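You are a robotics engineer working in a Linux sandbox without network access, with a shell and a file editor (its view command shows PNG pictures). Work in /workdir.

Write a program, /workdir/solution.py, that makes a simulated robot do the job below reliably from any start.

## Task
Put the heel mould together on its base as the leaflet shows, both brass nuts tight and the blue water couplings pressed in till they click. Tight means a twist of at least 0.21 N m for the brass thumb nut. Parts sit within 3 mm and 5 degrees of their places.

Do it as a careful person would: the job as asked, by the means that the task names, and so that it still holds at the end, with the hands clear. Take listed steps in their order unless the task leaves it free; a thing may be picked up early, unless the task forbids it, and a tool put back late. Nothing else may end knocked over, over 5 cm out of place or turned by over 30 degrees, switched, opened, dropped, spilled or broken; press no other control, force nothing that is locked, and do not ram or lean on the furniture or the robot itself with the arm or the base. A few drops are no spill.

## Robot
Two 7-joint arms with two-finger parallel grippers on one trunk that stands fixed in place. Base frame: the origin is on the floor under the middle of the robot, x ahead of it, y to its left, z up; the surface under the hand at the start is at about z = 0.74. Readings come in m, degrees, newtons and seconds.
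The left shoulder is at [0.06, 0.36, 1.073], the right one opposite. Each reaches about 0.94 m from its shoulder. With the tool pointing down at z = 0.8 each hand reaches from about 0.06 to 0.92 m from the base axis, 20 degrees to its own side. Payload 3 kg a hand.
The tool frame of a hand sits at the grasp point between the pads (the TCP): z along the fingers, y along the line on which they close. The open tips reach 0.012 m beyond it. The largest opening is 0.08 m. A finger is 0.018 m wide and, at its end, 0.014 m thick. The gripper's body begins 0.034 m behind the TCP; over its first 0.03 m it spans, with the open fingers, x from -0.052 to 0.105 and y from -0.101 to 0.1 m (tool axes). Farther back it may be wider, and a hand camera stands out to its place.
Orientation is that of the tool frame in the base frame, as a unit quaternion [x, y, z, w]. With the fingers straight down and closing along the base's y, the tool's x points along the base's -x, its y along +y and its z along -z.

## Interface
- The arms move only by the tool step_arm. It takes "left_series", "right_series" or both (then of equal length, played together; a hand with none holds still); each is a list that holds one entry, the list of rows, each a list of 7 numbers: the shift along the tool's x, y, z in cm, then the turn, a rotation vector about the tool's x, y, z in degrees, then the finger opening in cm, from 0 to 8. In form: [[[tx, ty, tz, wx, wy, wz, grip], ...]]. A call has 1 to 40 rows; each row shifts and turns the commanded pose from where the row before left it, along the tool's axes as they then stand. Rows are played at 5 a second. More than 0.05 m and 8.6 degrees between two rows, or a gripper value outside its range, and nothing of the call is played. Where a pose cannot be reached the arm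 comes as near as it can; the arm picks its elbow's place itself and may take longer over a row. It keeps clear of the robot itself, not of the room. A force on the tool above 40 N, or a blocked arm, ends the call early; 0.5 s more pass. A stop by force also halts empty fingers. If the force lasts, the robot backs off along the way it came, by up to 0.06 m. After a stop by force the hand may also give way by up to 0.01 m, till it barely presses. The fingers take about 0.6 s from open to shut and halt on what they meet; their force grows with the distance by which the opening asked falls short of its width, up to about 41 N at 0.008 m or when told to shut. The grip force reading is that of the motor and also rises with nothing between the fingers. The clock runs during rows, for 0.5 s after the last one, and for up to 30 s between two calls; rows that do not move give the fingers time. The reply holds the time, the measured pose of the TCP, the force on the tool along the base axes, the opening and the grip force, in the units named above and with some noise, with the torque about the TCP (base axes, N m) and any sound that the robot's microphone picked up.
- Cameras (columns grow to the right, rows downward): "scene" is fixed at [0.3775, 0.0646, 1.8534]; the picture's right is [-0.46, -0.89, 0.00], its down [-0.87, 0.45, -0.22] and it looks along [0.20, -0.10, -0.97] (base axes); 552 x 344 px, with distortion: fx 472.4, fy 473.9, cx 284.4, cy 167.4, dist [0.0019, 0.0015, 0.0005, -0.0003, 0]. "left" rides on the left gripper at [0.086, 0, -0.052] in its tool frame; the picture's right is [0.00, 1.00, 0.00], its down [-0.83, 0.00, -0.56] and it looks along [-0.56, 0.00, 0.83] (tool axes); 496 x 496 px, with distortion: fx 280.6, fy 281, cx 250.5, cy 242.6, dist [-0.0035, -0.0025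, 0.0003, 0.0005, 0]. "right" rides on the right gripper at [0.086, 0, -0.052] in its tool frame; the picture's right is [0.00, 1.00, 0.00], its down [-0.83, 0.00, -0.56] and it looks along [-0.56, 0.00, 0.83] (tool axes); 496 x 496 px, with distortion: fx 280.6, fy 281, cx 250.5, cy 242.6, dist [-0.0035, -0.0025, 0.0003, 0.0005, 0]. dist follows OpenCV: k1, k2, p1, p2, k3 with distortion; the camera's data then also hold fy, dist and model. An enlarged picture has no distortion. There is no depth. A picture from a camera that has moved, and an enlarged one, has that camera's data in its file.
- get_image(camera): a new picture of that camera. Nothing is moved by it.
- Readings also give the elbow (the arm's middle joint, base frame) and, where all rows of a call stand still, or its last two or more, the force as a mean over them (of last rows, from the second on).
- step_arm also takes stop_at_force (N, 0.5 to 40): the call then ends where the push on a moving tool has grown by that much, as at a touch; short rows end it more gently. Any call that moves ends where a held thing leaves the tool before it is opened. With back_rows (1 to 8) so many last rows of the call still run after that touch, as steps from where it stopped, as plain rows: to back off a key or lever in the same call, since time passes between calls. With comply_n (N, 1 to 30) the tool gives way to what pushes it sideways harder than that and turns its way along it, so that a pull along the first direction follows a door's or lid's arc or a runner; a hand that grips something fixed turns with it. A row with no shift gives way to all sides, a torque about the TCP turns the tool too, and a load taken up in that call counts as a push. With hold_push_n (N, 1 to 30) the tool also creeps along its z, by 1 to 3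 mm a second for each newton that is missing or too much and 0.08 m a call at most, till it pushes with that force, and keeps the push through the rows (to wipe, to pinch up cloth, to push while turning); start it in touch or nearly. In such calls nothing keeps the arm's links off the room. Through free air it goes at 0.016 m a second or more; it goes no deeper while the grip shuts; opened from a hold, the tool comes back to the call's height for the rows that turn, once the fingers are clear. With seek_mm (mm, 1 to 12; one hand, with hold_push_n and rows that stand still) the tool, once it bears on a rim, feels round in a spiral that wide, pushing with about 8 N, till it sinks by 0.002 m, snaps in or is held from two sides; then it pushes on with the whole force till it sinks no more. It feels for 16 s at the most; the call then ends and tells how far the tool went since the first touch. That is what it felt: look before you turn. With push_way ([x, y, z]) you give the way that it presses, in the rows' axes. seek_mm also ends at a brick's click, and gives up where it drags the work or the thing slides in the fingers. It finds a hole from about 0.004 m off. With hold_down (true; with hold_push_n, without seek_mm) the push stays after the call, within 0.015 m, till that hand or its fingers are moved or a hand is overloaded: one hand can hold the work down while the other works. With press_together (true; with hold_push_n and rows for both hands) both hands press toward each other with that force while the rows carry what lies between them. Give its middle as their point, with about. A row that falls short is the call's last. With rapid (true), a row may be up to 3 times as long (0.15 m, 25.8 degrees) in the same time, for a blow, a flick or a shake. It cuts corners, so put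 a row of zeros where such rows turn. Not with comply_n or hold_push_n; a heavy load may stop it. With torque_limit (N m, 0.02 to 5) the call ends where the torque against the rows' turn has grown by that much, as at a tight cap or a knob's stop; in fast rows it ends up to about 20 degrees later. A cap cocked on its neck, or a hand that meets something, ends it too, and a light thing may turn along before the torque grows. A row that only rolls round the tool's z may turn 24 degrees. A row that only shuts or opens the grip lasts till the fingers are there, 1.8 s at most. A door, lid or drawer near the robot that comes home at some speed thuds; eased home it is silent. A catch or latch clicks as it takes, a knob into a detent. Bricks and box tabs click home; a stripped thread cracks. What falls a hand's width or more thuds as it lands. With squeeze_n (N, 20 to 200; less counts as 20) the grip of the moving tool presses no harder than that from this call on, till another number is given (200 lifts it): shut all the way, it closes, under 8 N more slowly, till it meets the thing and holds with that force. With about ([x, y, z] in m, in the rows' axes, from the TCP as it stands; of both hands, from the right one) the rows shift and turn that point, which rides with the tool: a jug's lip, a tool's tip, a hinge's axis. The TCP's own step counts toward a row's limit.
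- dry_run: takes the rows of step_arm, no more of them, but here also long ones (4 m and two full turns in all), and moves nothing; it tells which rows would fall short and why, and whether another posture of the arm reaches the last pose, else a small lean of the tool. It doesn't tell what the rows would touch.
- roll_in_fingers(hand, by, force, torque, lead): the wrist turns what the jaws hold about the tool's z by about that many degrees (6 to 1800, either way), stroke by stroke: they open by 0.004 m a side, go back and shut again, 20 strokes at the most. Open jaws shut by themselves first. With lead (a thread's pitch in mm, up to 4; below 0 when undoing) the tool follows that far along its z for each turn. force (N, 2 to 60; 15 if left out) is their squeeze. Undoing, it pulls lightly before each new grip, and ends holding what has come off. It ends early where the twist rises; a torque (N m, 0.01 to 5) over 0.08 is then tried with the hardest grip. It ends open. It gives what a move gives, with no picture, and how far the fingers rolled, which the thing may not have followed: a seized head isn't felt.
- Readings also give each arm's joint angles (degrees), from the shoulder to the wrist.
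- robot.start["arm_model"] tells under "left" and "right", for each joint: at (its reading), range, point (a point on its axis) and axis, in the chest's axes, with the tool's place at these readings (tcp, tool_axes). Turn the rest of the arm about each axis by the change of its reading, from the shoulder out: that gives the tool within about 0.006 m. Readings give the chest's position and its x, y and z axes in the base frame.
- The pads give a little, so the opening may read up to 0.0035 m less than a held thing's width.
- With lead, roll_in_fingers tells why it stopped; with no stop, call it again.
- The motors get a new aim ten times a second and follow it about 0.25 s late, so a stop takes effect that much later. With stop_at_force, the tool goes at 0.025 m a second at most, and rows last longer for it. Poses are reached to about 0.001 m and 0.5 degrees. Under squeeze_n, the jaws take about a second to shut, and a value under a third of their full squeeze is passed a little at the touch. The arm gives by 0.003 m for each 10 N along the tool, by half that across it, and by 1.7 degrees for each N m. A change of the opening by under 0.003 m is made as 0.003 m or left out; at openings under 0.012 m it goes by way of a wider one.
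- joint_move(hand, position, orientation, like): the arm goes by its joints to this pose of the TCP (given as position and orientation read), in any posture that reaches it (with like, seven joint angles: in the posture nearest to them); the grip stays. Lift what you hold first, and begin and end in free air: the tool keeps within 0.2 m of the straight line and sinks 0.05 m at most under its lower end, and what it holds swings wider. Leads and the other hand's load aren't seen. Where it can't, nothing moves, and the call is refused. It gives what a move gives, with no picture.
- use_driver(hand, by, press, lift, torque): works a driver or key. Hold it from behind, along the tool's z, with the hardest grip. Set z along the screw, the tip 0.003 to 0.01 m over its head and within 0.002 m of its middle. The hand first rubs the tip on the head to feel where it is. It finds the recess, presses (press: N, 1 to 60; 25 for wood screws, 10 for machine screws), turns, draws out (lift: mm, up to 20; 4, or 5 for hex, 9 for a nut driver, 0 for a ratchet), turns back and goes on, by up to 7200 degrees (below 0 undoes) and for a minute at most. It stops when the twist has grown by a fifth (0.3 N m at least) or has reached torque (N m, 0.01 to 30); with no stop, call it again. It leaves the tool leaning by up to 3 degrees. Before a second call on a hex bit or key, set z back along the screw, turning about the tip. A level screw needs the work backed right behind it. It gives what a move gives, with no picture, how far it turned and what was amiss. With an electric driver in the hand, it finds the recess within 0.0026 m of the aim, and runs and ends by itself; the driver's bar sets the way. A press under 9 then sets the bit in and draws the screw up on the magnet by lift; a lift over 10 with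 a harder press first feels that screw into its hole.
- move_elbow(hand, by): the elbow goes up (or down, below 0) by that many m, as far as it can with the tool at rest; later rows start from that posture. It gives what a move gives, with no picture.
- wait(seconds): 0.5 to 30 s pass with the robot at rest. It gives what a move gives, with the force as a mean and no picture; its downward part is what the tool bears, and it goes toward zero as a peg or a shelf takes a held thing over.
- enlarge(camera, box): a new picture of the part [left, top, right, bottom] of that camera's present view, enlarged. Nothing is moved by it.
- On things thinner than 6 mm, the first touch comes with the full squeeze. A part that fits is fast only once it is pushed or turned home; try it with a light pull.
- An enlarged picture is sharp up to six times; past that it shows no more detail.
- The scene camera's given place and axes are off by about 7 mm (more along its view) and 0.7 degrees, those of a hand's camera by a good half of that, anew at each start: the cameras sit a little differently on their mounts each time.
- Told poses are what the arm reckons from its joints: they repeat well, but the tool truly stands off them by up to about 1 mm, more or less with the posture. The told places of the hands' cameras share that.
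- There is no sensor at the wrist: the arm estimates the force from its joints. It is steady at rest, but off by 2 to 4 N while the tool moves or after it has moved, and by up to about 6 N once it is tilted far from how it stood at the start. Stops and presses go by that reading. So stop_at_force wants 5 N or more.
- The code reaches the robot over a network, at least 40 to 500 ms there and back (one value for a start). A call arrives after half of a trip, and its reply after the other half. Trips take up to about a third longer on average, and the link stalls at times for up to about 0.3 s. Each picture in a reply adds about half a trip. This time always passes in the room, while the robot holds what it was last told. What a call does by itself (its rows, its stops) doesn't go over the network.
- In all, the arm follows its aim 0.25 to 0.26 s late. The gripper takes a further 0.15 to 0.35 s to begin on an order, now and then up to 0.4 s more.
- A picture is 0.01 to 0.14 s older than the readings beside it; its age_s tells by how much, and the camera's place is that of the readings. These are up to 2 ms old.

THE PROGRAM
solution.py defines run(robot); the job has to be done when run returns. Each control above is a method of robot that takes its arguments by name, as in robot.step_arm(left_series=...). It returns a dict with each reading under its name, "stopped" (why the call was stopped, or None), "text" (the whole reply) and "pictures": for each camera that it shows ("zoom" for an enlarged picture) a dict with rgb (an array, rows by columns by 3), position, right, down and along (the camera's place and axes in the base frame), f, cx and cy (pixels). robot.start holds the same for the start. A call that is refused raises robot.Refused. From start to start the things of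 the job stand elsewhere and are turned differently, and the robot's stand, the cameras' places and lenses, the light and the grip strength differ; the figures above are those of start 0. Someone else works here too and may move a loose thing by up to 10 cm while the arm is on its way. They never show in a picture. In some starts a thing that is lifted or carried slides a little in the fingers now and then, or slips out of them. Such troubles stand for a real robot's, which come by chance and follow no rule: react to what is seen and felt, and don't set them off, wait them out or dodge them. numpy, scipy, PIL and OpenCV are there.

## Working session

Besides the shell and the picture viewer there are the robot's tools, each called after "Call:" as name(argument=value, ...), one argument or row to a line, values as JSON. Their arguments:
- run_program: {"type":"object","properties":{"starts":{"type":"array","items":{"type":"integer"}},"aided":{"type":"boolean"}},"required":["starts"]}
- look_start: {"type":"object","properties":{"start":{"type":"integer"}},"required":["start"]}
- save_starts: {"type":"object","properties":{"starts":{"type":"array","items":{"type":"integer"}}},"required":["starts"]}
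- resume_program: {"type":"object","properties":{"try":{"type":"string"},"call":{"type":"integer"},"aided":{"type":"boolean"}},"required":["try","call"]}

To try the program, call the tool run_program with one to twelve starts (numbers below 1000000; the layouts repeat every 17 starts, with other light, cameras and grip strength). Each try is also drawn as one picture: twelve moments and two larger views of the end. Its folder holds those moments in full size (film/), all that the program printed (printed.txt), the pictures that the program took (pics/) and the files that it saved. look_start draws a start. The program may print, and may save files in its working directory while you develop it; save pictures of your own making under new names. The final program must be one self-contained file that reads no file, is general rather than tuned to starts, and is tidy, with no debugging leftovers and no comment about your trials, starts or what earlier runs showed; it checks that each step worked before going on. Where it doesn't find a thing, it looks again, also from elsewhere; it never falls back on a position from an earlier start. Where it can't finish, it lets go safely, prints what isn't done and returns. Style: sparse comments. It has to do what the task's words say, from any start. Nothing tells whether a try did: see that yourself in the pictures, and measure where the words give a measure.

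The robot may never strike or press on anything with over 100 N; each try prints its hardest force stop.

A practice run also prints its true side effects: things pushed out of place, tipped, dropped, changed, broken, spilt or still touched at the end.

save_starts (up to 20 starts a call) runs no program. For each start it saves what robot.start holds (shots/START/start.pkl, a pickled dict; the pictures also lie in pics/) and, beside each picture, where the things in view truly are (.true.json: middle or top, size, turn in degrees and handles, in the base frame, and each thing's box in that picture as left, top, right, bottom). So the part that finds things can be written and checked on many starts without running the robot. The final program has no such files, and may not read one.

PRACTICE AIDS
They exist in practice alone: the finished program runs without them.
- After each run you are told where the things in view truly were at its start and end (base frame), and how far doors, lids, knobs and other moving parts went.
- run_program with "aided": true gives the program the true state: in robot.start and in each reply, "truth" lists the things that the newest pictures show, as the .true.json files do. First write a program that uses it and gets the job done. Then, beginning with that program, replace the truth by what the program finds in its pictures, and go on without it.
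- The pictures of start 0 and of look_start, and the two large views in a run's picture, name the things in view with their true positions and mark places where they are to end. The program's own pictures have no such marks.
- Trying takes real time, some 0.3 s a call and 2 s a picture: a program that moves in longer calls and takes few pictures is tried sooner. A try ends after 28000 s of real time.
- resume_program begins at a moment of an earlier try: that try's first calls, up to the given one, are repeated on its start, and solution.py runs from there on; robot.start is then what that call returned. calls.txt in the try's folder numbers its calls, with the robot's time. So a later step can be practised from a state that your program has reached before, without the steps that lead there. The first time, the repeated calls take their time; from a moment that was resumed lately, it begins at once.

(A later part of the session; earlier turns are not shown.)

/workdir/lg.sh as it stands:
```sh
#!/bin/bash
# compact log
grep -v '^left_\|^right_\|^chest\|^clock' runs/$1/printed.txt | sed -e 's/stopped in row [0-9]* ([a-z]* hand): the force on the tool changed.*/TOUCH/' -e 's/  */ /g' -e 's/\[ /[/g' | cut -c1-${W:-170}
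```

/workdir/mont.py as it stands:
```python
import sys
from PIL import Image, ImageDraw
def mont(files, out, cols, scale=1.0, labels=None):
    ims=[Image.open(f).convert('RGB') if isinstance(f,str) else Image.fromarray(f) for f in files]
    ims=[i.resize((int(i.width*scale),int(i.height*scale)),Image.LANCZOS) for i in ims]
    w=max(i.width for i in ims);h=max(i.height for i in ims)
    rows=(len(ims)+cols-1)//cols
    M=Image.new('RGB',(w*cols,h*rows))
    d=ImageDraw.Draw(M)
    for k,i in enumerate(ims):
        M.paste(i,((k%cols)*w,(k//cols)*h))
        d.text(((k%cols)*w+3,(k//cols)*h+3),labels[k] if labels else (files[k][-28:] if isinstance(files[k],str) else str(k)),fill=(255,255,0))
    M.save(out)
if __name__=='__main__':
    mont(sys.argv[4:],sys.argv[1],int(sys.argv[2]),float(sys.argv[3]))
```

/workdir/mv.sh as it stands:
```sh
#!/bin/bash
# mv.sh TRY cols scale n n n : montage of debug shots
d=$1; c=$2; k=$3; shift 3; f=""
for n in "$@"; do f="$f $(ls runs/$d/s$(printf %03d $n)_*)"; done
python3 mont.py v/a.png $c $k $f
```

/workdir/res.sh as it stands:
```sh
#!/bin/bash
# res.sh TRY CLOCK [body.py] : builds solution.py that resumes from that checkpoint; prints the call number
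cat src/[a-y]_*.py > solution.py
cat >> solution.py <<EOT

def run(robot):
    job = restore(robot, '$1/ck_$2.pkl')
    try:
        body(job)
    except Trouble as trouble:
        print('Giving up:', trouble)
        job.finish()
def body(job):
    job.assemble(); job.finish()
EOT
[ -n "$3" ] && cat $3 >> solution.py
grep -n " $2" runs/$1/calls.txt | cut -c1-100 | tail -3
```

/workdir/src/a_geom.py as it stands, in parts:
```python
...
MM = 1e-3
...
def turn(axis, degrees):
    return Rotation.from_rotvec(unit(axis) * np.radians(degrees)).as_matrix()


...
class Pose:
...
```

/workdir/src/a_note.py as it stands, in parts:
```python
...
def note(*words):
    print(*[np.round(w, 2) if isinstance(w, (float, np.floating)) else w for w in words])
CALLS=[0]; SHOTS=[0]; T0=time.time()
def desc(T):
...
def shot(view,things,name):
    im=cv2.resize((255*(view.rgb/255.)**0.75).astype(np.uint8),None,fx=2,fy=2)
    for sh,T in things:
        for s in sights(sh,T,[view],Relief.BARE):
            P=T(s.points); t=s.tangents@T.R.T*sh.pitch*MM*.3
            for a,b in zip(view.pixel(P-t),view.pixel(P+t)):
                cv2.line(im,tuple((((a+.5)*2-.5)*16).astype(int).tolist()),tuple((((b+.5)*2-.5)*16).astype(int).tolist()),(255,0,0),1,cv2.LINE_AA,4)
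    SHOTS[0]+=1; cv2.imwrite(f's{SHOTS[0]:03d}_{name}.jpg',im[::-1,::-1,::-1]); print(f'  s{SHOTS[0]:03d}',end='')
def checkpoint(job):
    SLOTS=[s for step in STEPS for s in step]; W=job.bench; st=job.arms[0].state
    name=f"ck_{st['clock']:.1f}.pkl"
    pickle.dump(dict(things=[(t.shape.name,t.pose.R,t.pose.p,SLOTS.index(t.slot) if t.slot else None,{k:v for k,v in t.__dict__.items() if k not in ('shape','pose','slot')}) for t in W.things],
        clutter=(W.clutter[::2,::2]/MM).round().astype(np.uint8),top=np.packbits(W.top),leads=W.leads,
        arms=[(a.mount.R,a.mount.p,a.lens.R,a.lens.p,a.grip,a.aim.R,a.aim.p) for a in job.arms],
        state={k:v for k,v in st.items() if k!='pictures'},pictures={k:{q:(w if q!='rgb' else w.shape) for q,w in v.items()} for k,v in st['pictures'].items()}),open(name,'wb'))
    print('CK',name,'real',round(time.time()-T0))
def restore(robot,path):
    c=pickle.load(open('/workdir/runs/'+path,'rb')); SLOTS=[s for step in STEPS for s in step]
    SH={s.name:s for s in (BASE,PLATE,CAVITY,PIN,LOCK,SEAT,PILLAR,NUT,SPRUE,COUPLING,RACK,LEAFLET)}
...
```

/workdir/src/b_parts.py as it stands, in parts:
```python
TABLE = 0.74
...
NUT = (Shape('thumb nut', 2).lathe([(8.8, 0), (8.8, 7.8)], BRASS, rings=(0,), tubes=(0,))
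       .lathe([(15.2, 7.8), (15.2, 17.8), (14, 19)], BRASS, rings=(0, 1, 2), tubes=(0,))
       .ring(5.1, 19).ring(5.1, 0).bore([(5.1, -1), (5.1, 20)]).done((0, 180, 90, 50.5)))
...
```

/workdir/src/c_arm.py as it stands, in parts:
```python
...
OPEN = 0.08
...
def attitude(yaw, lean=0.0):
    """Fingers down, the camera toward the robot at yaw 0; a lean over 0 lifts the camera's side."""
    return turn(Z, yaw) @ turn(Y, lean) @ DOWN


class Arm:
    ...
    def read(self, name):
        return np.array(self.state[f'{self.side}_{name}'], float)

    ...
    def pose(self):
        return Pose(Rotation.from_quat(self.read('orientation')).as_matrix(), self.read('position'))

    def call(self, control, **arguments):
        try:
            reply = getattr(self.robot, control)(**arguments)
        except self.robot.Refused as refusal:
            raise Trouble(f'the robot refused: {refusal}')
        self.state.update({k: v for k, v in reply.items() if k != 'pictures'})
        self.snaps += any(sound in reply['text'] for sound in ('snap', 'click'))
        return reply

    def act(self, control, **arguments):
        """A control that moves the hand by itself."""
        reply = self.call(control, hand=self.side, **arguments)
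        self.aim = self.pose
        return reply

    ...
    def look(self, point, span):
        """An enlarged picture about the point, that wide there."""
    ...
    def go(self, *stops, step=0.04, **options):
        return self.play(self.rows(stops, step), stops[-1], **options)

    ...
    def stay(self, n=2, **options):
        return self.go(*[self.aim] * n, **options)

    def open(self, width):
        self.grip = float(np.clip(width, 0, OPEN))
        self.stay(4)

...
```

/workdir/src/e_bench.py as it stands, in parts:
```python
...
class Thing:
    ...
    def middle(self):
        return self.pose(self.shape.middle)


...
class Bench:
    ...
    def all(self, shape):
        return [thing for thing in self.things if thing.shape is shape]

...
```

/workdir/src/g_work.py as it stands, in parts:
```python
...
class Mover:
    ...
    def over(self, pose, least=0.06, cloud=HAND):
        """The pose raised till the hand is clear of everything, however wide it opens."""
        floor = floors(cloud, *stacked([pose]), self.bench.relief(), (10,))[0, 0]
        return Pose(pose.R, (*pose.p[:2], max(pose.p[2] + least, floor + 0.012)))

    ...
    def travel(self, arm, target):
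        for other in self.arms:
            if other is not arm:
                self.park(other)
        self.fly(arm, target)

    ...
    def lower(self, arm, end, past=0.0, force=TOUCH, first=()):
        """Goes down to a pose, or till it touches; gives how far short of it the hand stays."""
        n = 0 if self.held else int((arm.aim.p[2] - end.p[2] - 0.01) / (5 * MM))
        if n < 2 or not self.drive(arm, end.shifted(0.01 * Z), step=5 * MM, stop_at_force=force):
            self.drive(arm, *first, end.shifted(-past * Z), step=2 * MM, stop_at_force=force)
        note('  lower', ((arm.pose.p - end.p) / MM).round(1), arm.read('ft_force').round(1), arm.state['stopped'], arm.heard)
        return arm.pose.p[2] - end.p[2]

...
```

```bash
cd /workdir && cat src/h_job.py; cat off.py; cat e7.py; cat t3.py; cat dev.py
```

```text
class Job:
    def __init__(self, robot):
        state = dict(robot.start)
        self.arms, self.bench = [Arm(robot, state, side) for side in ('left', 'right')], Bench()
        self.planner, self.worker = Planner(self.bench, self.arms), Worker(self.bench, self.arms)
        self.sweeps = 0

    def halves(self, arm, pose):
        self.worker.travel(arm, pose)
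        return [arm.view(5, 30, 295, 320), arm.view(200, 30, 490, 320)]

    def find_base(self):
        views = []
        for x, y in ((0.5, 0), (0.6, 0.2), (0.55, -0.15), (0.42, 0.1)):
            views += self.halves(self.arms[0], Pose(attitude(0, 8), (x, y, TABLE + 0.4)))
            for pose in slabs(views, DARK, 90, 300, 22, np.arange(-45, 46, 2.5), 3):
                pose = settle(BASE, pose, views[-2:], Relief.BARE, 8, (-2, 0, 2), LOOSE)
                if judge(BASE, pose, views[-2:], Relief.BARE, 1).good:
                    return Pose(turn(Z, heading(pose.R[:, 0])), (*pose.p[:2], TABLE))
        raise Trouble('the base is not to be seen')

    def sweep(self, base, round_base=False):
        """Pictures of the whole table."""
        views = []
        for arm in self.arms:
            k = np.sign(arm.shoulder[1])
            for x, y, lean in ((-0.2, 0.1, 14), (-0.18, 0.31, 14), (0, 0.31, 12), (0.15, 0.3, 6), (0.14, 0.1, 6), (-0.02, 0.1, 14)):
                with contextlib.suppress(Trouble):
                    views += self.halves(arm, arm.aiming(base((x, k * y, 0)), 0.35, attitude(0, lean)))
            for yaw, lean in ((60, 5), (-80, 5), (-170, 15)) if round_base else ():
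                with contextlib.suppress(Trouble):
                    self.worker.travel(arm, arm.aiming(base((0, k * 0.04, 0.03)), 0.25, attitude(k * yaw, lean)))
                    views += [arm.look(base((0, k * y, 0.03)), 0.2) for y in (0.09, -0.04)]
        return views

    def comb(self, base):
        """Closer pictures of the table, from several sides."""
        return [view for y in (0.33, 0.11, -0.11, -0.33) for x in (0.12, -0.06, -0.24)
                for view in self.worker.peer(base((x, y, 0.02)), 0.25, 0.28)]

    def survey(self):
        bench, base = self.bench, self.find_base()
        views = self.sweep(base, True)
        bench.map_table(views)
        bench.base = bench.add(BASE, calibrate(views, base))
        bench.add(LEAFLET, settle(LEAFLET, bench.base.pose.shifted(0.193 * X), views, bench.solids(), 30, (-3, 0, 3)))
        bench.find(views)
        bench.map_clutter(views)
        if bench.missing():
            bench.map_clutter(self.follow_hunches(views))

    def follow_hunches(self, views):
        """Looks closely where something like a missing part was seen."""
        bench, seen = self.bench, []
        for _ in range(6):
            hunches = [h for h in bench.hunches if h[1] in bench.missing() and all(np.linalg.norm(h[2] - old) > 0.02 for old in seen)]
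            if hunches:
                _, shape, point = max(hunches, key=lambda hunch: hunch[0])
                note('hunch', shape.name, point.round(3))
                seen.append(point)
                close = self.worker.peer(point, 0.17, 2 * shape.radius + 0.07, 3)
                views = views + close
                bench.find(close)
        return views

    def take_stock(self, views):
        self.bench.review(views)
        self.bench.find(views)
        self.follow_hunches(views)

    def search(self, shape):
        """Looks for a missing part: first where it was last seen, then all over the table."""
        bench = self.bench
        bench.hunches = []
        while bench.leads and shape in bench.missing():
            self.take_stock(self.worker.peer(np.r_[bench.leads.pop()[:2], TABLE + 0.02], 0.27, 0.32))
        if shape in bench.missing():
            self.sweeps += 1
            self.take_stock(self.sweep(bench.base.pose) if self.sweeps % 2 else self.comb(bench.base.pose))
        bench.leads = []

    def persist(self, done, step, tries):
        """Repeats a step till it is done, whatever goes wrong in it."""
        for _ in range(tries):
            if done():
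                return
            try:
                self.worker.put_back() if self.worker.held else step()
            except Trouble as trouble:
                print('Retrying:', trouble)
            checkpoint(self)
        if not done():
            raise Trouble('too many tries')

    def carry(self, moves):
        try:
            self.worker.transfer(moves[0])
        except Trouble:
            self.planner.failed.append(moves[0].grasp)
            raise

    def put_aside(self, thing, depth=0):
        """One move toward getting a thing onto a free part of the table."""
        riders = self.bench.riders(thing)
        if riders:
            return self.put_aside(riders[0], depth)
        moves = self.planner.aside(thing)
        self.carry(moves) if moves else self.make_room(thing, depth)

    def make_room(self, thing, depth=0):
        near = sorted((t for t in self.bench.loose() if t is not thing), key=lambda t: np.linalg.norm(t.middle - thing.middle))[:5]
        for group in [[t] for t in near] + [near[:n] for n in range(2, len(near) + 1)]:
            if depth < 2 and self.planner.can_take(thing, group):
                return self.put_aside(group[0], depth + 1)
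        self.bench.lose(thing)
        raise Trouble(f'no grip is found on the {thing.shape.name}')

    def plate_is_near(self):
        return any(self.bench.base.pose.local(plate.middle)[0] < 0 for plate in self.bench.all(PLATE))

    def fetch_plate(self):
        """Once the blocks stand, there is no room for a hand between them and the leaflet."""
        bench = self.bench
        if not bench.all(PLATE):
            return self.search(PLATE)
        plate = bench.all(PLATE)[0]
        centre = bench.base.pose.local(plate.middle)
        hindering = bench.riders(plate)
        moves = [] if hindering else self.planner.aside(plate)
        if moves:
            return self.carry(moves)
        for thing in bench.loose():
            x, y, _ = bench.base.pose.local(thing.middle)
            if thing is not plate and 0.04 < x < centre[0] and abs(y - centre[1]) < 0.15 + thing.shape.radius:
                hindering.append(thing)
        if hindering:
            return self.put_aside(hindering[0])
        pulls = self.planner.pulls(plate)
        self.worker.pull(plate, pulls[0]) if pulls else self.make_room(plate)

    def empty(self, slots):
        return [slot for slot in slots if not any(thing.slot is slot and thing.done for thing in self.bench.things)]

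    def fill(self, slots):
        """One move toward filling one of the slots."""
        bench, shape = self.bench, slots[0].shape
        for thing in bench.things:
            if thing.slot in slots:
                return self.worker.secure(thing)
        loose = [thing for thing in bench.loose() if thing.shape is shape]
        if not loose or bench.leads and bench.missing():
            return self.search(bench.missing()[0] if loose else shape)
        free = [thing for thing in loose if not bench.riders(thing)]
        moves = sorted((move for thing in free for move in self.planner.into(thing, slots)[:1]), key=lambda move: move.cost)
        strays = [thing for thing in bench.riders(bench.base) if not moves or thing is not moves[0].thing]
        if strays:
            return self.put_aside(strays[0])
        for thing in () if moves else free:
            moves = moves or self.planner.by_way_of_table(thing, slots)
        if moves:
            return self.carry(moves)
        self.make_room(free[0]) if free else self.put_aside(bench.riders(loose[0])[0])

    def assemble(self):
        if not any(thing.slot for thing in self.bench.things):
            self.persist(self.plate_is_near, self.fetch_plate, 16)
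        for step in STEPS:
            self.persist(lambda: not self.empty(step), lambda: self.fill(self.empty(step)), 20)

    def finish(self):
        with contextlib.suppress(Trouble):
            if self.worker.held:
                self.worker.put_back()
        for arm in self.arms:
            with contextlib.suppress(Trouble):
                self.worker.park(arm)
        undone = self.empty([slot for step in STEPS for slot in step])
        print('Not done: ' + ', '.join(slot.name for slot in undone) if undone else 'The mould is assembled.')


def run(robot):
    job = Job(robot)
    try:
        job.survey()
        job.assemble()
    except Trouble as trouble:
        print('Giving up:', trouble)
    job.finish()
"offline harness"
import pickle,glob,sys,time,json,re,os
for f in sorted(glob.glob('/workdir/src/[a-y]_*.py')): exec(compile(open(f).read(),f,'exec'))
from mont import mont
np.set_printoptions(suppress=True,linewidth=170)
def load(f):
    start,out,*rest=pickle.load(open(f,"rb")); globals()["BASE0"]=Pose(*rest); st=dict(start); arms={s:Arm(None,st,s) for s in ('left','right')}; views=[]
    for side,pic,state in out:
        st.update({k:v for k,v in state.items() if k!='pictures'}); views.append(View(pic,arms[side]))
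    return arms,views
def draw(v,things,relief=None,k=2):
    im=cv2.resize((255*(v.rgb/255.)**0.75).astype(np.uint8),None,fx=k,fy=k)
    for sh,T in things:
        for s in sights(sh,T,[v],relief or Relief()):
            P=T(s.points); t=s.tangents@T.R.T*sh.pitch*MM*.3
            for a,b in zip(v.pixel(P-t),v.pixel(P+t)):
                cv2.line(im,tuple((((a+.5)*k-.5)*16).astype(int).tolist()),tuple((((b+.5)*k-.5)*16).astype(int).tolist()),(255,0,0),1,cv2.LINE_AA,4)
    return im[::-1,::-1].copy()
PAL=np.array([(40,70,110),(200,200,200),(70,40,70),(255,220,0),(255,80,30),(0,60,255),(150,110,70)])
def paint(v):
    s=v.stuff/255.; s=s*np.array([1,1,1.05,1,1,1,.9])[:,None,None]
    im=(PAL[s.argmax(0)]*s.max(0).clip(0,1)[...,None]).astype(np.uint8); im[v.hand<9]=(0,120,0); return im[::-1,::-1].copy()
SH={s.name:s for s in (BASE,PLATE,CAVITY,PIN,LOCK,SEAT,PILLAR,NUT,SPRUE,COUPLING,RACK,LEAFLET)}
def world(d):
    arms,views=load(d+'/survey.pkl'); th,cl,top,m=pickle.load(open(d+'/world.pkl','rb')); W=Bench(); W.clutter,W.top=cl,top
    for n,R,p in th: W.add(SH[n],Pose(R,p))
    W.base=W.things[0]
    for s,a in arms.items(): a.mount=Pose(*m[s])
    return arms,views,W
def crops(views,P,things,n=3,half=45,relief=None):
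    out=[]
    for v in best_views(views,np.array(P),n):
        im=draw(v,things,relief,4); u=(495-v.pixel(np.array(P)))*4
        out.append(cv2.getRectSubPix(im,(half*8,half*8),(float(u[0]),float(u[1]))))
    return out
from PIL import Image
def ck(path):
    return restore(None,path)
def zooms(tr,t0,t1=1e9):
    ns=sorted(int(os.path.basename(f).split('_')[0]) for f in glob.glob(f'runs/{tr}/pics/*_zoom.png')); ts=[float(l.split()[1]) for l in open(f'runs/{tr}/calls.txt') if 'enlarge' in l][-len(ns):]
    return [n for n,t in zip(ns,ts) if t0<t<t1]
def pic(tr,n,arm,width=.08):
    p=json.load(open(f'runs/{tr}/pics/{n:03d}_zoom.json')); p['rgb']=np.array(Image.open(f'runs/{tr}/pics/{n:03d}_zoom.png').convert('RGB'))
    arm.state[arm.side+'_gripper_width']=width; return View(p,arm)
def body(job):
    W=job.worker
    for arm,k in zip(job.arms,(1,-1)):
        nut=max(job.bench.all(NUT),key=lambda t:k*t.middle[1])
        g=Pose(attitude(-k*45),(*nut.pose.p[:2],TABLE+.1147)); arm.grip=OPEN; W.travel(arm,W.over(g)); arm.open(.04); W.lower(arm,g)
        def spin(n,d,tag):
            out=[]; y0=heading(arm.pose.R[:,0])
            for i in range(n):
                arm.go(arm.aim@Pose(turn(Z,d))); out.append(f"{wrap(y0-heading(arm.pose.R[:,0])):.1f}:{arm.read('moment')[2]:.2f}")
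            print(tag,' '.join(out))
        spin(4,3,'free'); print('rest',arm.read('moment'))
        v=arm.look(nut.middle,.06); shot(v,[],'nut')
        arm.open(0); print('shut',arm.read('moment'))
        spin(12,1,'on'); arm.open(.04); print('open',arm.read('moment'))
        arm.go(arm.aim@Pose(turn(Z,-12))); v=arm.look(nut.middle,.06); shot(v,[],'nut'); arm.open(0)
        spin(16,-3,'back'); arm.open(.04); spin(3,-3,'free'); arm.go(W.over(arm.pose))
exec(open('off.py').read())
arms,views=load(sys.argv[1]+'/survey.pkl')
t=time.time(); W=Bench(); W.map_table(views)
B=[BASE0]
base=calibrate(views,B[0]); W.base=W.add(BASE,base)
W.add(LEAFLET,settle(LEAFLET,base.shifted(X*.193),views,W.solids(),30,(-3,0,3)))
W.find_large(RACK,views,np.arange(0,180,5)); W.find_large(PLATE,views,np.arange(-20,21,2.5)); print(time.time()-t)
W.find_parts(views); print(time.time()-t,[s.name for s in W.missing()])
W.map_clutter(views); print(time.time()-t)
m=W.relief().map; im=cv2.applyColorMap(np.clip(m*2200,0,255).astype(np.uint8),cv2.COLORMAP_TURBO)[...,::-1].copy(); im[cv2.resize(W.top,m.shape[::-1])==0]//=2
mont([im[::-1,::-1].copy()],'v/a.png',1,0.7)
pickle.dump(([(t.shape.name,t.pose.R,t.pose.p) for t in W.things],W.clutter,W.top,{s:(a.mount.R,a.mount.p) for s,a in arms.items()}),open(sys.argv[1]+'/world.pkl','wb'))


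import pickle
LOG = []
_init = View.__init__
def _log(self, picture, arm):
    LOG.append((arm.side, picture, {k: v for k, v in arm.state.items() if k.startswith(arm.side)}))
    _init(self, picture, arm)
View.__init__ = _log
SH={s.name:s for s in (BASE,PLATE,CAVITY,PIN,LOCK,SEAT,PILLAR,NUT,SPRUE,COUPLING,RACK,LEAFLET)}
SLOTS=[s for step in STEPS for s in step]
def restore(robot,d,ck=None):
    start=pickle.load(open(f'/workdir/runs/{d}/survey.pkl','rb'))[0]; now=robot.start
    class R: pass
    r=R(); r.start=start; job=Job(r)
    for a in job.arms: a.robot=robot
    job.arms[0].state.update({k:v for k,v in now.items() if k!='pictures'})
    th,cl,top,m=pickle.load(open(f'/workdir/runs/{d}/world.pkl','rb')); W=job.bench; W.clutter,W.top=cl,top
    if ck: th=pickle.load(open(f'/workdir/runs/{ck}','rb'))
    for n,Rm,p,*s in th:
        t=W.add(SH[n],Pose(Rm,p)); t.slot=SLOTS[s[0]] if s and s[0] is not None else None
    W.base=W.things[0]
    for a in job.arms: a.mount=Pose(*m[a.side]); a.grip=round(float(a.read('gripper_width')),3)
    return job
def checkpoint(job,name):
    pickle.dump([(t.shape.name,t.pose.R,t.pose.p,SLOTS.index(t.slot) if t.slot else None) for t in job.bench.things],open(name,'wb'))
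    print('CHECKPOINT',name,'clock',job.arms[0].state['clock'])
def desc(T):
    yaw=heading(T.R[:,1])-90; return f'yaw {wrap(yaw):.0f} lean {np.degrees(np.arcsin(T.R[2,0])):.0f} z {(T.p[2]-TABLE)*1e3:.1f}'
def shot(view,things,name):
    im=cv2.resize((255*(view.rgb/255.)**0.75).astype(np.uint8),None,fx=2,fy=2)
    for sh,T in things:
        for s in sights(sh,T,[view],Relief.BARE):
            P=T(s.points); t=s.tangents@T.R.T*sh.pitch*MM*.3
            for a,b in zip(view.pixel(P-t),view.pixel(P+t)):
                cv2.line(im,tuple((((a+.5)*2-.5)*16).astype(int).tolist()),tuple((((b+.5)*2-.5)*16).astype(int).tolist()),(255,0,0),1,cv2.LINE_AA,4)
    cv2.imwrite(name+'.png',im[::-1,::-1,::-1])
def delta(a,b):
    d=b.inv()@a; return f'{np.round(d.p/MM,2)} {np.round(np.degrees(rotvec(d.R)),2)}'
```

```bash
cd /workdir && for d in 017_start34 018_start34 020_start52 020_start55 020_start56; do echo "--- $d"; grep 'roll' runs/$d/printed.txt | head -14 | cut -c1-420; done; ls runs | tr '\n' ' '
```

```text
--- 017_start34
  roll [0.6351 0.1333 0.8582] 0.05 None fingers rolled: 1100.0 | strokes: 7
  roll [0.6351 0.1332 0.8554] 0.04 None fingers rolled: 900.0 | strokes: 6
  roll [0.6351 0.1333 0.8554] 0.04 the twist at the wrist rose to the torque asked for fingers rolled: 183.0 | strokes: 4
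  roll [ 0.6353 -0.1227  0.858 ] 0.04 None fingers rolled: 960.0 | strokes: 6
  roll [ 0.6356 -0.122   0.8556] 0.04 None fingers rolled: 900.0 | strokes: 6
  roll [ 0.6357 -0.1226  0.855 ] 0.04 the twist at the wrist rose to the torque asked for fingers rolled: 311.0 | strokes: 5
--- 018_start34
--- 020_start52
  roll [0.5 0.3 3.7] None fingers rolled: 1180.0 | strokes: 7 1084.4
  roll [-0.5  1.2  2. ] None fingers rolled: 900.0 | strokes: 6 1150.6
  roll [-0.1  0.9  2.1] the twist at the wrist rose to the torque asked for fingers rolled: 153.0 | strokes: 3 1178.2
  roll [0.1 0.9 2.6] None fingers rolled: 120.0 | strokes: 3 1203.2
  roll [0.6 1.3 3.4] None fingers rolled: 450.0 | strokes: 7 1266.5
  roll [0.4 0.9 3.8] the twist at the wrist rose to the torque asked for fingers rolled: 397.0 | strokes: 7 1322.2
  roll [0.9 1.8 3.8] None fingers rolled: 120.0 | strokes: 2 1331.2
  roll [-0.   1.1  1.3] None fingers rolled: 504.0 | strokes: 8 1413.6
  roll [0.3 1.1 1.3] the twist at the wrist rose to the torque asked for fingers rolled: 1.0 | strokes: 2 1426.5
  roll [-0.2  0.9  1.5] None fingers rolled: 120.0 | strokes: 2 1436.9
  roll [1.6 0.2 3.2] None fingers rolled: 840.0 | strokes: 6 1499.3
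  roll [0.2 0.9 3.4] None fingers rolled: 784.0 | strokes: 8 1579.6
  roll [-0.   1.3  3.5] the twist at the wrist rose to the torque asked for fingers rolled: 207.0 | strokes: 4 1608.0
  roll [-0.7  1.4  3.8] None fingers rolled: 120.0 | strokes: 2 1617.8
--- 020_start55
  roll [-1.4 -0.2  5. ] None fingers rolled: 1090.0 | strokes: 7 1013.0
  roll [-1.4 -0.1  1.7] None fingers rolled: 900.0 | strokes: 6 1076.1
  roll [-1.8 -0.8  1.8] None fingers rolled: 665.0 | strokes: 8 1152.9
  roll [-1.3  0.2  2.2] None fingers rolled: 830.0 | strokes: 7 1217.1
  roll [-1.6  0.2  2.9] None fingers rolled: 900.0 | strokes: 6 1287.5
  roll [-0.9 -0.3  3.4] the twist at the wrist rose to the torque asked for fingers rolled: 220.0 | strokes: 6 1343.9
  roll [-1.4 -0.3  3.5] None fingers rolled: 120.0 | strokes: 2 1354.2
  roll [-1.2 -0.8  0.5] None fingers rolled: 800.0 | strokes: 8 1438.9
  roll [-0.4 -0.1  0. ] the twist at the wrist rose to the torque asked for fingers rolled: 465.0 | strokes: 7 1502.5
  roll [-0.5  0.4  0. ] None fingers rolled: 120.0 | strokes: 2 1511.7
  roll [-0.7 -0.8 -0.3] the twist at the wrist rose to the torque asked for fingers rolled: 539.0 | strokes: 7 1568.8
  roll [-1.   0.  -0.3] None fingers rolled: 120.0 | strokes: 2 1578.7
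  roll [-0.7 -1.3 -0.1] the twist at the wrist rose to the torque asked for fingers rolled: 235.0 | strokes: 4 1618.1
  roll [-0.6  0.2 -0.2] None fingers rolled: 120.0 | strokes: 2 1627.2
--- 020_start56
  roll [-0.2 -0.3  3.7] None fingers rolled: 1200.0 | strokes: 7 1007.2
  roll [ 0.1 -0.6  1.6] None fingers rolled: 900.0 | strokes: 6 1070.4
  roll [-0.   0.4  2.3] the twist at the wrist rose to the torque asked for fingers rolled: 796.0 | strokes: 9 1156.9
  roll [-0.4 -0.4  2.9] None fingers rolled: 120.0 | strokes: 2 1166.5
  roll [-0.9 -0.3  4.8] None fingers rolled: 940.0 | strokes: 6 1236.0
  roll [-0.3 -0.3  6.4] None fingers rolled: 900.0 | strokes: 6 1307.3
  roll [-0.2  0.   7.4] None fingers rolled: 708.0 | strokes: 8 1386.6
  roll [-0.3  0.3  1.5] the twist at the wrist rose to the torque asked for fingers rolled: 925.0 | strokes: 8 1477.5
  roll [-0.3  0.3  1.6] None fingers rolled: 120.0 | strokes: 2 1487.4
  roll [-0.3 -0.7  5. ] the twist at the wrist rose to the torque asked for fingers rolled: 603.0 | strokes: 7 1558.3
  roll [0.2 0.2 5.1] None fingers rolled: 120.0 | strokes: 2 1568.2
  roll [-0.5 -0.1  6.2] None fingers rolled: 760.0 | strokes: 7 1634.4
  roll [-0.7 -0.8  5.8] the twist at the wrist rose to the torque asked for fingers rolled: 202.0 | strokes: 4 1673.4
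  roll [-0.2  0.5  6.1] None fingers rolled: 120.0 | strokes: 2 1684.1
002_start1 003_start0 004_start0 005_start0 005_start1 005_start2 005_start3 005_start4 005_start5 005_start6 005_start7 005_start8 006_start10 006_start11 006_start12 006_start13 006_start14 006_start15 006_start16 006_start9 008_start0 009_start0 010_start0 011_start36 012_start34 012_start40 012_start42 012_start46 012_start47 012_start49 013_start18 013_start19 013_start20 013_start21 013_start22 013_start24 013_start26 013_start27 013_start28 013_start31 013_start33 014_start34 015_start34 016_start34 017_start34 018_start34 019_start34 020_start52 020_start55 020_start56 020_start57 
```

View /workdir/start0/pics/000_scene.png

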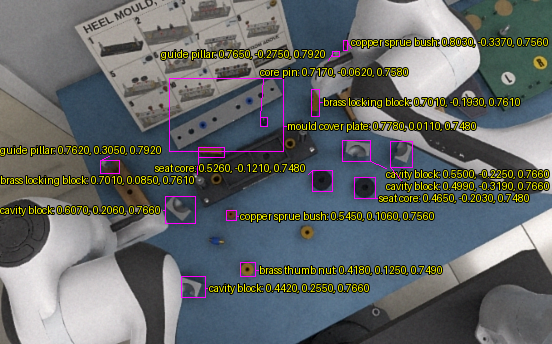

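```bash
cd /workdir && cat runs/019_start34/printed.txt | grep -v '^left_\|^right_\|^chest\|^clock' | cut -c1-400; grep -n 'roll_in' runs/017_start34/calls.txt | cut -c1-200; ls runs/017_start34/*.pkl; ls runs/017_start34 | grep -v '^s0\|ck_'; tail -5 runs/017_start34/calls.txt | cut -c1-200
```

```text
  lower [0.6 0.1 0. ] [-0.3 -1.6  1. ] None 
free 2.9:-0.11 6.1:-0.04 9.1:-0.22 11.9:-0.18
rest [ 0.09  0.01 -0.18]
  s001shut [-0.08  0.32 -0.33]
on 0.5:0.14 1.4:0.12 2.5:0.03 3.5:0.15 4.9:0.19 5.7:0.13 6.6:0.01 7.9:0.04 8.9:0.05 9.9:0.12 10.8:0.24 11.4:0.27
open [ 0.22 -0.21  0.08]
  s002back -2.2:-0.45 -5.4:-0.28 -8.6:-0.26 -11.8:-0.02 -14.8:-0.11 -17.9:-0.14 -20.9:-0.17 -23.6:-0.03 -27.0:-0.01 -29.9:-0.04 -32.7:-0.15 -35.7:-0.16 -38.7:-0.23 -41.8:-0.23 -44.8:-0.02 -47.8:-0.12
free -3.1:-0.04 -5.9:-0.04 -9.2:-0.04
  lower [ 0.3 -0.7  0.2] [ 0.9 -1.7  0.2] None 
free 3.2:0.27 6.4:0.17 9.1:0.33 12.4:0.24
rest [0.18 0.   0.24]
  s003shut [-0.19 -0.05  0.18]
on 0.3:0.70 1.1:0.59 1.9:0.58 3.0:0.61 4.1:0.80 4.8:0.80 5.8:0.71 6.9:0.92 8.1:0.48 8.6:0.77 9.8:0.93 10.4:0.99
open [0.13 0.21 0.17]
  s004back -2.3:-0.04 -5.5:-0.12 -8.6:-0.04 -11.8:-0.03 -14.9:0.12 -17.8:0.16 -21.1:0.34 -24.3:0.16 -27.1:0.17 -30.3:0.26 -33.0:0.26 -36.0:0.40 -39.3:0.12 -42.0:0.16 -45.2:0.14 -48.0:0.22
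free -3.3:0.36 -6.1:0.12 -9.2:0.32
519:519 945.7 s roll_in_fingers
520:520 1010.1 s roll_in_fingers
521:521 1044.7 s roll_in_fingers
545:545 1148.3 s roll_in_fingers
546:546 1210.6 s roll_in_fingers
547:547 1254.8 s roll_in_fingers
runs/017_start34/ck_1048.9.pkl
runs/017_start34/ck_1259.1.pkl
runs/017_start34/ck_1297.8.pkl
runs/017_start34/ck_1341.8.pkl
runs/017_start34/ck_1370.5.pkl
runs/017_start34/ck_463.8.pkl
runs/017_start34/ck_494.2.pkl
runs/017_start34/ck_538.0.pkl
runs/017_start34/ck_584.3.pkl
runs/017_start34/ck_619.9.pkl
runs/017_start34/ck_663.0.pkl
runs/017_start34/ck_698.0.pkl
runs/017_start34/ck_735.8.pkl
runs/017_start34/ck_773.8.pkl
runs/017_start34/ck_813.6.pkl
runs/017_start34/ck_854.0.pkl
calls.txt
film
film.png
pics
printed.txt
solution.py
628 1381.7 s step_arm
629 1383.3 s step_arm
630 1385.5 s step_arm
631 1387.6 s step_arm
632 1387.7 s dry_run
```

```bash
cd /workdir && for d in 020_start52 020_start55 020_start56; do echo "--- $d"; grep -n 'CK' runs/$d/printed.txt | sed -n '12,22p'; grep -n '^== thumb' runs/$d/printed.txt | head -3; done; W=200 ./lg.sh 020_start55 | grep -B6 -A3 STOP | head -60
```

```text
--- 020_start52
133:CK ck_607.7.pkl real 572
143:CK ck_658.2.pkl real 613
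153:CK ck_701.1.pkl real 651
163:CK ck_751.7.pkl real 690
173:CK ck_794.1.pkl real 727
183:CK ck_837.6.pkl real 760
193:CK ck_888.9.pkl real 797
203:CK ck_941.4.pkl real 837
213:CK ck_985.4.pkl real 873
230:CK ck_1336.5.pkl real 1172
241:CK ck_1623.1.pkl real 1454
214:== thumb nut [0.586 0.218 0.75 ] to thumb nut at -128 mm left 0.54 yaw 15 lean 0 z 19.2 > yaw 45 lean 0 z 114.7 clock 985.4
--- 020_start55
141:CK ck_611.5.pkl real 557
151:CK ck_656.0.pkl real 596
161:CK ck_704.0.pkl real 634
171:CK ck_746.6.pkl real 669
181:CK ck_781.0.pkl real 701
191:CK ck_825.7.pkl real 736
202:CK ck_872.2.pkl real 770
212:CK ck_918.8.pkl real 806
229:CK ck_1359.3.pkl real 1218
240:CK ck_1632.4.pkl real 1495
251:CK ck_1922.3.pkl real 1823
46:== thumb nut [0.753 0.238 0.75 ] to [0.366 0.026 0.74 ] left 1.25 yaw 0 lean 15 z 20.8 > yaw 0 lean 15 z 20.5 clock 111.2
213:== thumb nut [ 0.504 -0.013  0.75 ] to thumb nut at +128 mm left 0.41 yaw -60 lean 0 z 19.1 > yaw -46 lean 0 z 114.7 clock 918.8
317:== thumb nut [0.365 0.026 0.75 ] to thumb nut at -128 mm right 1.03 yaw 120 lean 0 z 19.2 > yaw -45 lean -0 z 114.7 clock 3988.5
--- 020_start56
148:CK ck_630.1.pkl real 602
158:CK ck_676.8.pkl real 640
168:CK ck_711.6.pkl real 670
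178:CK ck_754.3.pkl real 708
188:CK ck_800.0.pkl real 742
195:CK ck_821.2.pkl real 756
197:CK ck_840.7.pkl real 771
213:CK ck_902.6.pkl real 828
230:CK ck_1391.8.pkl real 1274
241:CK ck_1689.3.pkl real 1577
252:CK ck_2059.8.pkl real 1974
214:== thumb nut [0.791 0.111 0.749] to thumb nut at +128 mm left 0.68 yaw -60 lean 0 z 19.0 > yaw 48 lean 0 z 114.7 clock 902.6
```

```bash
cd /workdir && python3 - <<'E'
s=open('src/a_note.py').read()
s=s.replace("    print('CK',name,'real',round(time.time()-T0))\n","    print('CK',name,'real',round(time.time()-T0))\n    if st['clock']>CAP[0]: raise SystemExit('dev time cap')\n").replace("CALLS=[0];","CAP=[2800]; CALLS=[0];")
open('src/a_note.py','w').write(s)
E
cat > e8.py <<'E'
def body(job):
    W=job.worker
    for arm,k in zip(job.arms,(1,-1)):
        nut=max(job.bench.all(NUT),key=lambda t:k*t.middle[1])
        g=Pose(attitude(k*30),(*nut.pose.p[:2],TABLE+.1147)); arm.grip=OPEN; W.travel(arm,W.over(g)); arm.open(.04); W.lower(arm,g)
        def spin(n,d,tag,base=0):
            out=[]
            for i in range(n):
                arm.go(arm.aim@Pose(turn(Z,d))); out.append(arm.read('moment')[2]-base)
            print(tag,' '.join(f'{v:.2f}' for v in out),f'| mean {np.mean(out):.2f}'); return np.mean(out)
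        out=[]
        for i in range(4): arm.call('wait',seconds=1); out.append(arm.read('moment')[2])
        print('waits',np.round(out,3)); out=[]
        for i in range(4): arm.stay(3); out.append(arm.read('moment')[2])
        print('stays',np.round(out,3))
        for rep in range(3):
            arm.open(0); arm.go(arm.aim@Pose(turn(Z,-60))); arm.open(.04); arm.go(Pose(g.R,g.p))
            r=arm.act('roll_in_fingers',by=400,force=60,torque=.35,lead=1.25); print('roll',r['stopped'],arm.heard,((arm.pose.p-g.p)/MM).round(1),arm.state['clock']); arm.grip=.04
            arm.go(g,g)
            b=spin(8,-1,'free-'); arm.open(0); spin(12,-1.5,'undo',b); arm.open(.04); arm.go(g,g)
        b=spin(8,1,'free+'); arm.open(0); 
        for rep in range(3):
            spin(12,3,'on',b); shot(arm.look(nut.middle,.06),[],'nut'); print(arm.heard,arm.width,arm.read('gripper_force'))
        arm.open(.04); b=spin(8,-1,'free-'); arm.open(0); spin(16,-3,'undo',b); arm.open(.04)
        arm.go(W.over(arm.pose))
E
./res.sh 017_start34 1370.5 e8.py
```

```text
620:620 1370.5 s step_arm
621:621 1370.5 s enlarge
```

Call:
resume_program(
  try="017_start34",
  call=621,
)

```text
start 34: the program ran to its end; ended at 1848 s after 357 calls; force stops 0; side effects: none; picture: runs/021_start34/film.png
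truly, at the start (base frame, m): mould cover plate middle [0.778, 0.012, 0.748], turned -87.0 degrees; core pin middle [0.53, 0.297, 0.758], turned -72.0 degrees; cavity block middle [0.441, 0.255, 0.766], turned -45.0 degrees; cavity block middle [0.607, 0.206, 0.766], turned 114.0 degrees; brass locking block middle [0.701, 0.085, 0.761], turned 149.0 degrees; seat core middle [0.526, -0.12, 0.748], turned -84.0 degrees; guide pillar middle [0.762, 0.305, 0.792], turned -80.0 degrees; copper sprue bush middle [0.545, 0.106, 0.756], turned 67.0 degrees; core pin middle [0.717, -0.061, 0.758], turned -55.0 degrees; cavity block middle [0.55, -0.224, 0.766], turned -36.0 degrees; cavity block middle [0.499, -0.319, 0.766], turned -139.0 degrees; brass locking block middle [0.701, -0.193, 0.761], turned 58.0 degrees; seat core middle [0.465, -0.203, 0.748], turned 34.0 degrees; guide pillar middle [0.765, -0.275, 0.792], turned -90.0 degrees; copper sprue bush middle [0.803, -0.337, 0.756], turned 126.0 degrees; brass thumb nut middle [0.418, 0.126, 0.749], turned -39.0 degrees
truly, at the end (base frame, m): mould cover plate middle [0.636, 0.006, 0.831], turned -90.0 degrees; core pin middle [0.635, 0.037, 0.764], turned -56.0 degrees; cavity block middle [0.635, -0.041, 0.786], turned -90.0 degrees; cavity block middle [0.635, -0.012, 0.786], turned 90.0 degrees; brass locking block middle [0.635, -0.063, 0.781], turned 90.0 degrees; seat core middle [0.635, -0.027, 0.815], turned -84.0 degrees; guide pillar middle [0.635, 0.102, 0.794], turned 94.0 degrees; copper sprue bush middle [0.636, 0.039, 0.832], turned 7.0 degrees; core pin middle [0.635, -0.027, 0.764], turned -176.0 degrees; cavity block middle [0.635, 0.023, 0.786], turned -90.0 degrees; cavity block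 middle [0.635, 0.052, 0.786], turned 90.0 degrees; brass locking block middle [0.635, 0.073, 0.781], turned -90.0 degrees; guide pillar middle [0.635, -0.091, 0.794], turned -101.0 degrees; copper sprue bush middle [0.636, -0.026, 0.832], turned 96.0 degrees; brass thumb nut middle [0.635, -0.123, 0.845], turned 133.0 degrees; water coupling middle [0.437, -0.003, 0.749], turned -21.0 degrees
0.45 -0.39 -0.27 -0.34 -0.33 | mean -0.25
roll the twist at the wrist rose to the torque asked for fingers rolled: 63.0 | strokes: 3 [-0.   0.1 -0.6] 1461.5
free- -0.16 -0.07 -0.09 0.01 0.00 -0.09 -0.15 -0.16 | mean -0.09
undo -0.20 -0.09 -0.03 -0.05 -0.14 -0.15 -0.35 -0.43 -0.34 -0.24 -0.33 -0.21 | mean -0.21
roll the twist at the wrist rose to the torque asked for fingers rolled: 64.0 | strokes: 3 [-0.   0.2  0.4] 1507.5
free- -0.10 -0.13 -0.15 -0.17 -0.18 -0.15 -0.18 -0.20 | mean -0.16
undo -0.04 -0.02 -0.03 -0.25 -0.42 -0.56 -0.60 -0.45 -0.43 -0.21 -0.23 -0.29 | mean -0.30
free+ -0.23 -0.19 -0.21 -0.16 -0.10 -0.11 -0.12 -0.09 | mean -0.15
on 0.33 0.45 0.56 0.52 0.61 0.44 0.21 0.21 0.26 0.17 0.29 0.19 | mean 0.35
  s001 0.0286 40.8
on 0.54 0.56 0.47 0.61 0.49 0.45 0.27 0.14 0.12 0.22 0.57 0.62 | mean 0.42
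  s002 0.0286 41.0
on 0.68 0.41 0.38 0.34 0.22 0.16 0.16 0.16 0.40 0.66 0.60 0.38 | mean 0.38
  s003 0.029 40.6
free- -0.21 -0.21 -0.13 -0.16 -0.32 -0.25 -0.17 -0.02 | mean -0.18
undo -0.31 -0.33 -0.34 -0.37 -0.30 -0.06 -0.05 0.02 0.00 0.05 -0.08 0.05 -0.08 0.09 0.09 0.12 | mean -0.09
  lower [-0.  -0.3 -0.4] [ 0.5 -1.3  1. ] None 
waits [0.32 0.3  0.29 0.29]
stays [0.3  0.31 0.29 0.32]
roll the twist at the wrist rose to the torque asked for fingers rolled: 41.0 | strokes: 2 [0.3 0.  0.1] 1643.2
free- 0.20 0.23 0.40 0.31 0.22 0.15 0.13 0.20 | mean 0.23
undo -0.51 -0.55 -0.18 -0.14 -0.01 -0.28 -0.24 -0.16 -0.03 -0.27 -0.05 0.13 | mean -0.19
roll the twist at the wrist rose to the torque asked for fingers rolled: 87.0 | strokes: 3 [-0.3 -0.1 -0.5] 1698.4
free- 0.29 0.48 0.35 0.35 0.28 0.27 0.08 0.06 | mean 0.27
undo -0.53 -0.32 -0.21 -0.30 -0.13 -0.04 -0.29 -0.27 -0.26 -0.26 0.02 0.08 | mean -0.21
roll the twist at the wrist rose to the torque asked for fingers rolled: 42.0 | strokes: 2 [0.6 0.1 0.1] 1746.7
free- 0.29 0.19 0.31 0.28 0.30 0.12 0.18 0.22 | mean 0.24
undo -0.26 -0.40 -0.14 -0.08 0.07 0.00 -0.24 -0.08 0.02 0.02 -0.05 -0.04 | mean -0.09
free+ 0.34 0.27 0.17 0.25 0.31 0.26 0.17 0.30 | mean 0.26
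on -0.11 -0.01 0.09 0.34 0.22 0.46 0.70 0.60 0.54 0.54 0.31 0.41 | mean 0.34
  s004 0.0293 41.1
on 0.46 0.22 0.31 0.11 -0.06 0.32 0.61 0.75 0.20 0.50 0.37 0.29 | mean 0.34
  s005 0.0293 41.3
on 0.12 0.03 0.07 -0.11 -0.19 0.03 0.01 -0.19 0.06 -0.07 0.05 -0.02 | mean -0.02
  s006 0.0286 41.0
free- 0.23 0.20 0.21 0.30 0.21 0.27 0.23 0.20 | mean 0.23
undo 0.11 -0.02 -0.01 0.20 0.04 0.13 0.04 -0.01 0.27 -0.14 -0.34 -0.31 -0.14 0.03 -0.17 -0.44 | mean -0.05
```

```bash
cd /workdir && ./mv.sh 021_start34 3 0.45 1 2 3 4 5 6; grep -v '^left_\|^right_\|^chest\|^clock' runs/021_start34/printed.txt | head -8 | cut -c1-200
```

```text
  lower [-0.3 -0.1 -0.2] [-1.4 -1.5  1. ] None 
waits [-0.06 -0.07 -0.06 -0.06]
stays [-0.06 -0.07 -0.06 -0.06]
roll the twist at the wrist rose to the torque asked for fingers rolled: 64.0 | strokes: 3 [ 0.1  0.  -0.1] 1415.5
free- 0.00 -0.10 -0.07 -0.03 -0.06 -0.10 -0.10 -0.14 | mean -0.08
undo -0.12 -0.24 -0.22 -0.10 0.03 -0.24 -0.35 -0.45 -0.39 -0.27 -0.34 -0.33 | mean -0.25
roll the twist at the wrist rose to the torque asked for fingers rolled: 63.0 | strokes: 3 [-0.   0.1 -0.6] 1461.5
free- -0.16 -0.07 -0.09 0.01 0.00 -0.09 -0.15 -0.16 | mean -0.09
```

View /workdir/v/a.png

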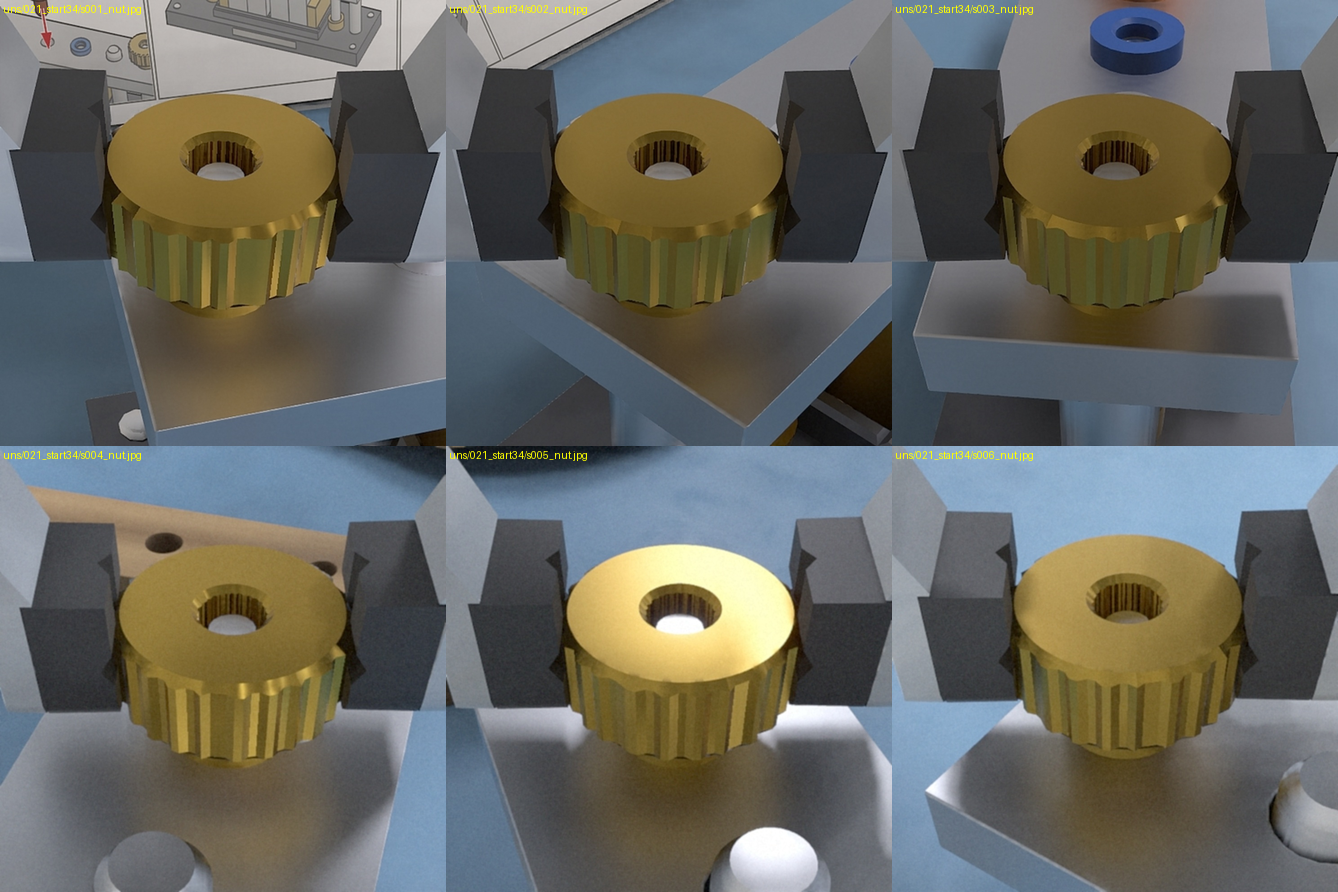

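```bash
cd /workdir && python3 - <<'E'
s=open('src/c_arm.py').read()
s=s.replace("        self.snaps += any(","        if 'heard' in reply['text']: note('  HEARD', self.heard, self.state['clock'])\n        self.snaps += any(")
open('src/c_arm.py','w').write(s)
E
cat > e8.py <<'E'
def body(job):
    W=job.worker
    for arm,k in zip(job.arms,(1,-1)):
        nut=max(job.bench.all(NUT),key=lambda t:k*t.middle[1])
        g=Pose(attitude(k*30),(*nut.pose.p[:2],TABLE+.1147)); arm.grip=OPEN; W.travel(arm,W.over(g)); arm.open(.04); W.lower(arm,g)
        def spin(n,d,tag,base=0):
            out=[]
            for i in range(n):
                arm.go(arm.aim@Pose(turn(Z,d))); out.append(arm.read('moment')[2]-base)
            print(tag,' '.join(f'{v*100:.0f}' for v in out),f'| mean {np.mean(out):.2f}'); return np.mean(out)
        for rep in range(2):
            arm.open(0); arm.go(arm.aim@Pose(turn(Z,-60))); arm.open(.04); arm.go(g,g)
            r=arm.act('roll_in_fingers',by=400,force=60,torque=.3,lead=1.25); print('roll',r['stopped'],arm.heard,((arm.pose.p-g.p)/MM).round(1),arm.state['clock']); arm.grip=.04
            arm.go(g,g)
            b=spin(8,-4,'free-'); arm.go(g,g); arm.open(0); spin(20,-2,'undo',b); arm.open(.04); arm.go(g,g)
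        r=arm.act('roll_in_fingers',by=400,force=60,torque=.3,lead=1.25); arm.grip=.04; arm.go(g,g)
        b=spin(10,10,'free+'); arm.go(g,g); arm.open(0)
        for rep in range(4):
            spin(12,3,'on',b); print(arm.read('ft_force').round(1),arm.width,((arm.pose.p-g.p)/MM).round(1))
        arm.open(.04); b=spin(8,-1,'free-'); arm.open(0); spin(16,-3,'undo',b); arm.open(.04)
        arm.go(W.over(arm.pose))
E
./res.sh 017_start34 1370.5 e8.py
```

```text
620:620 1370.5 s step_arm
621:621 1370.5 s enlarge
```

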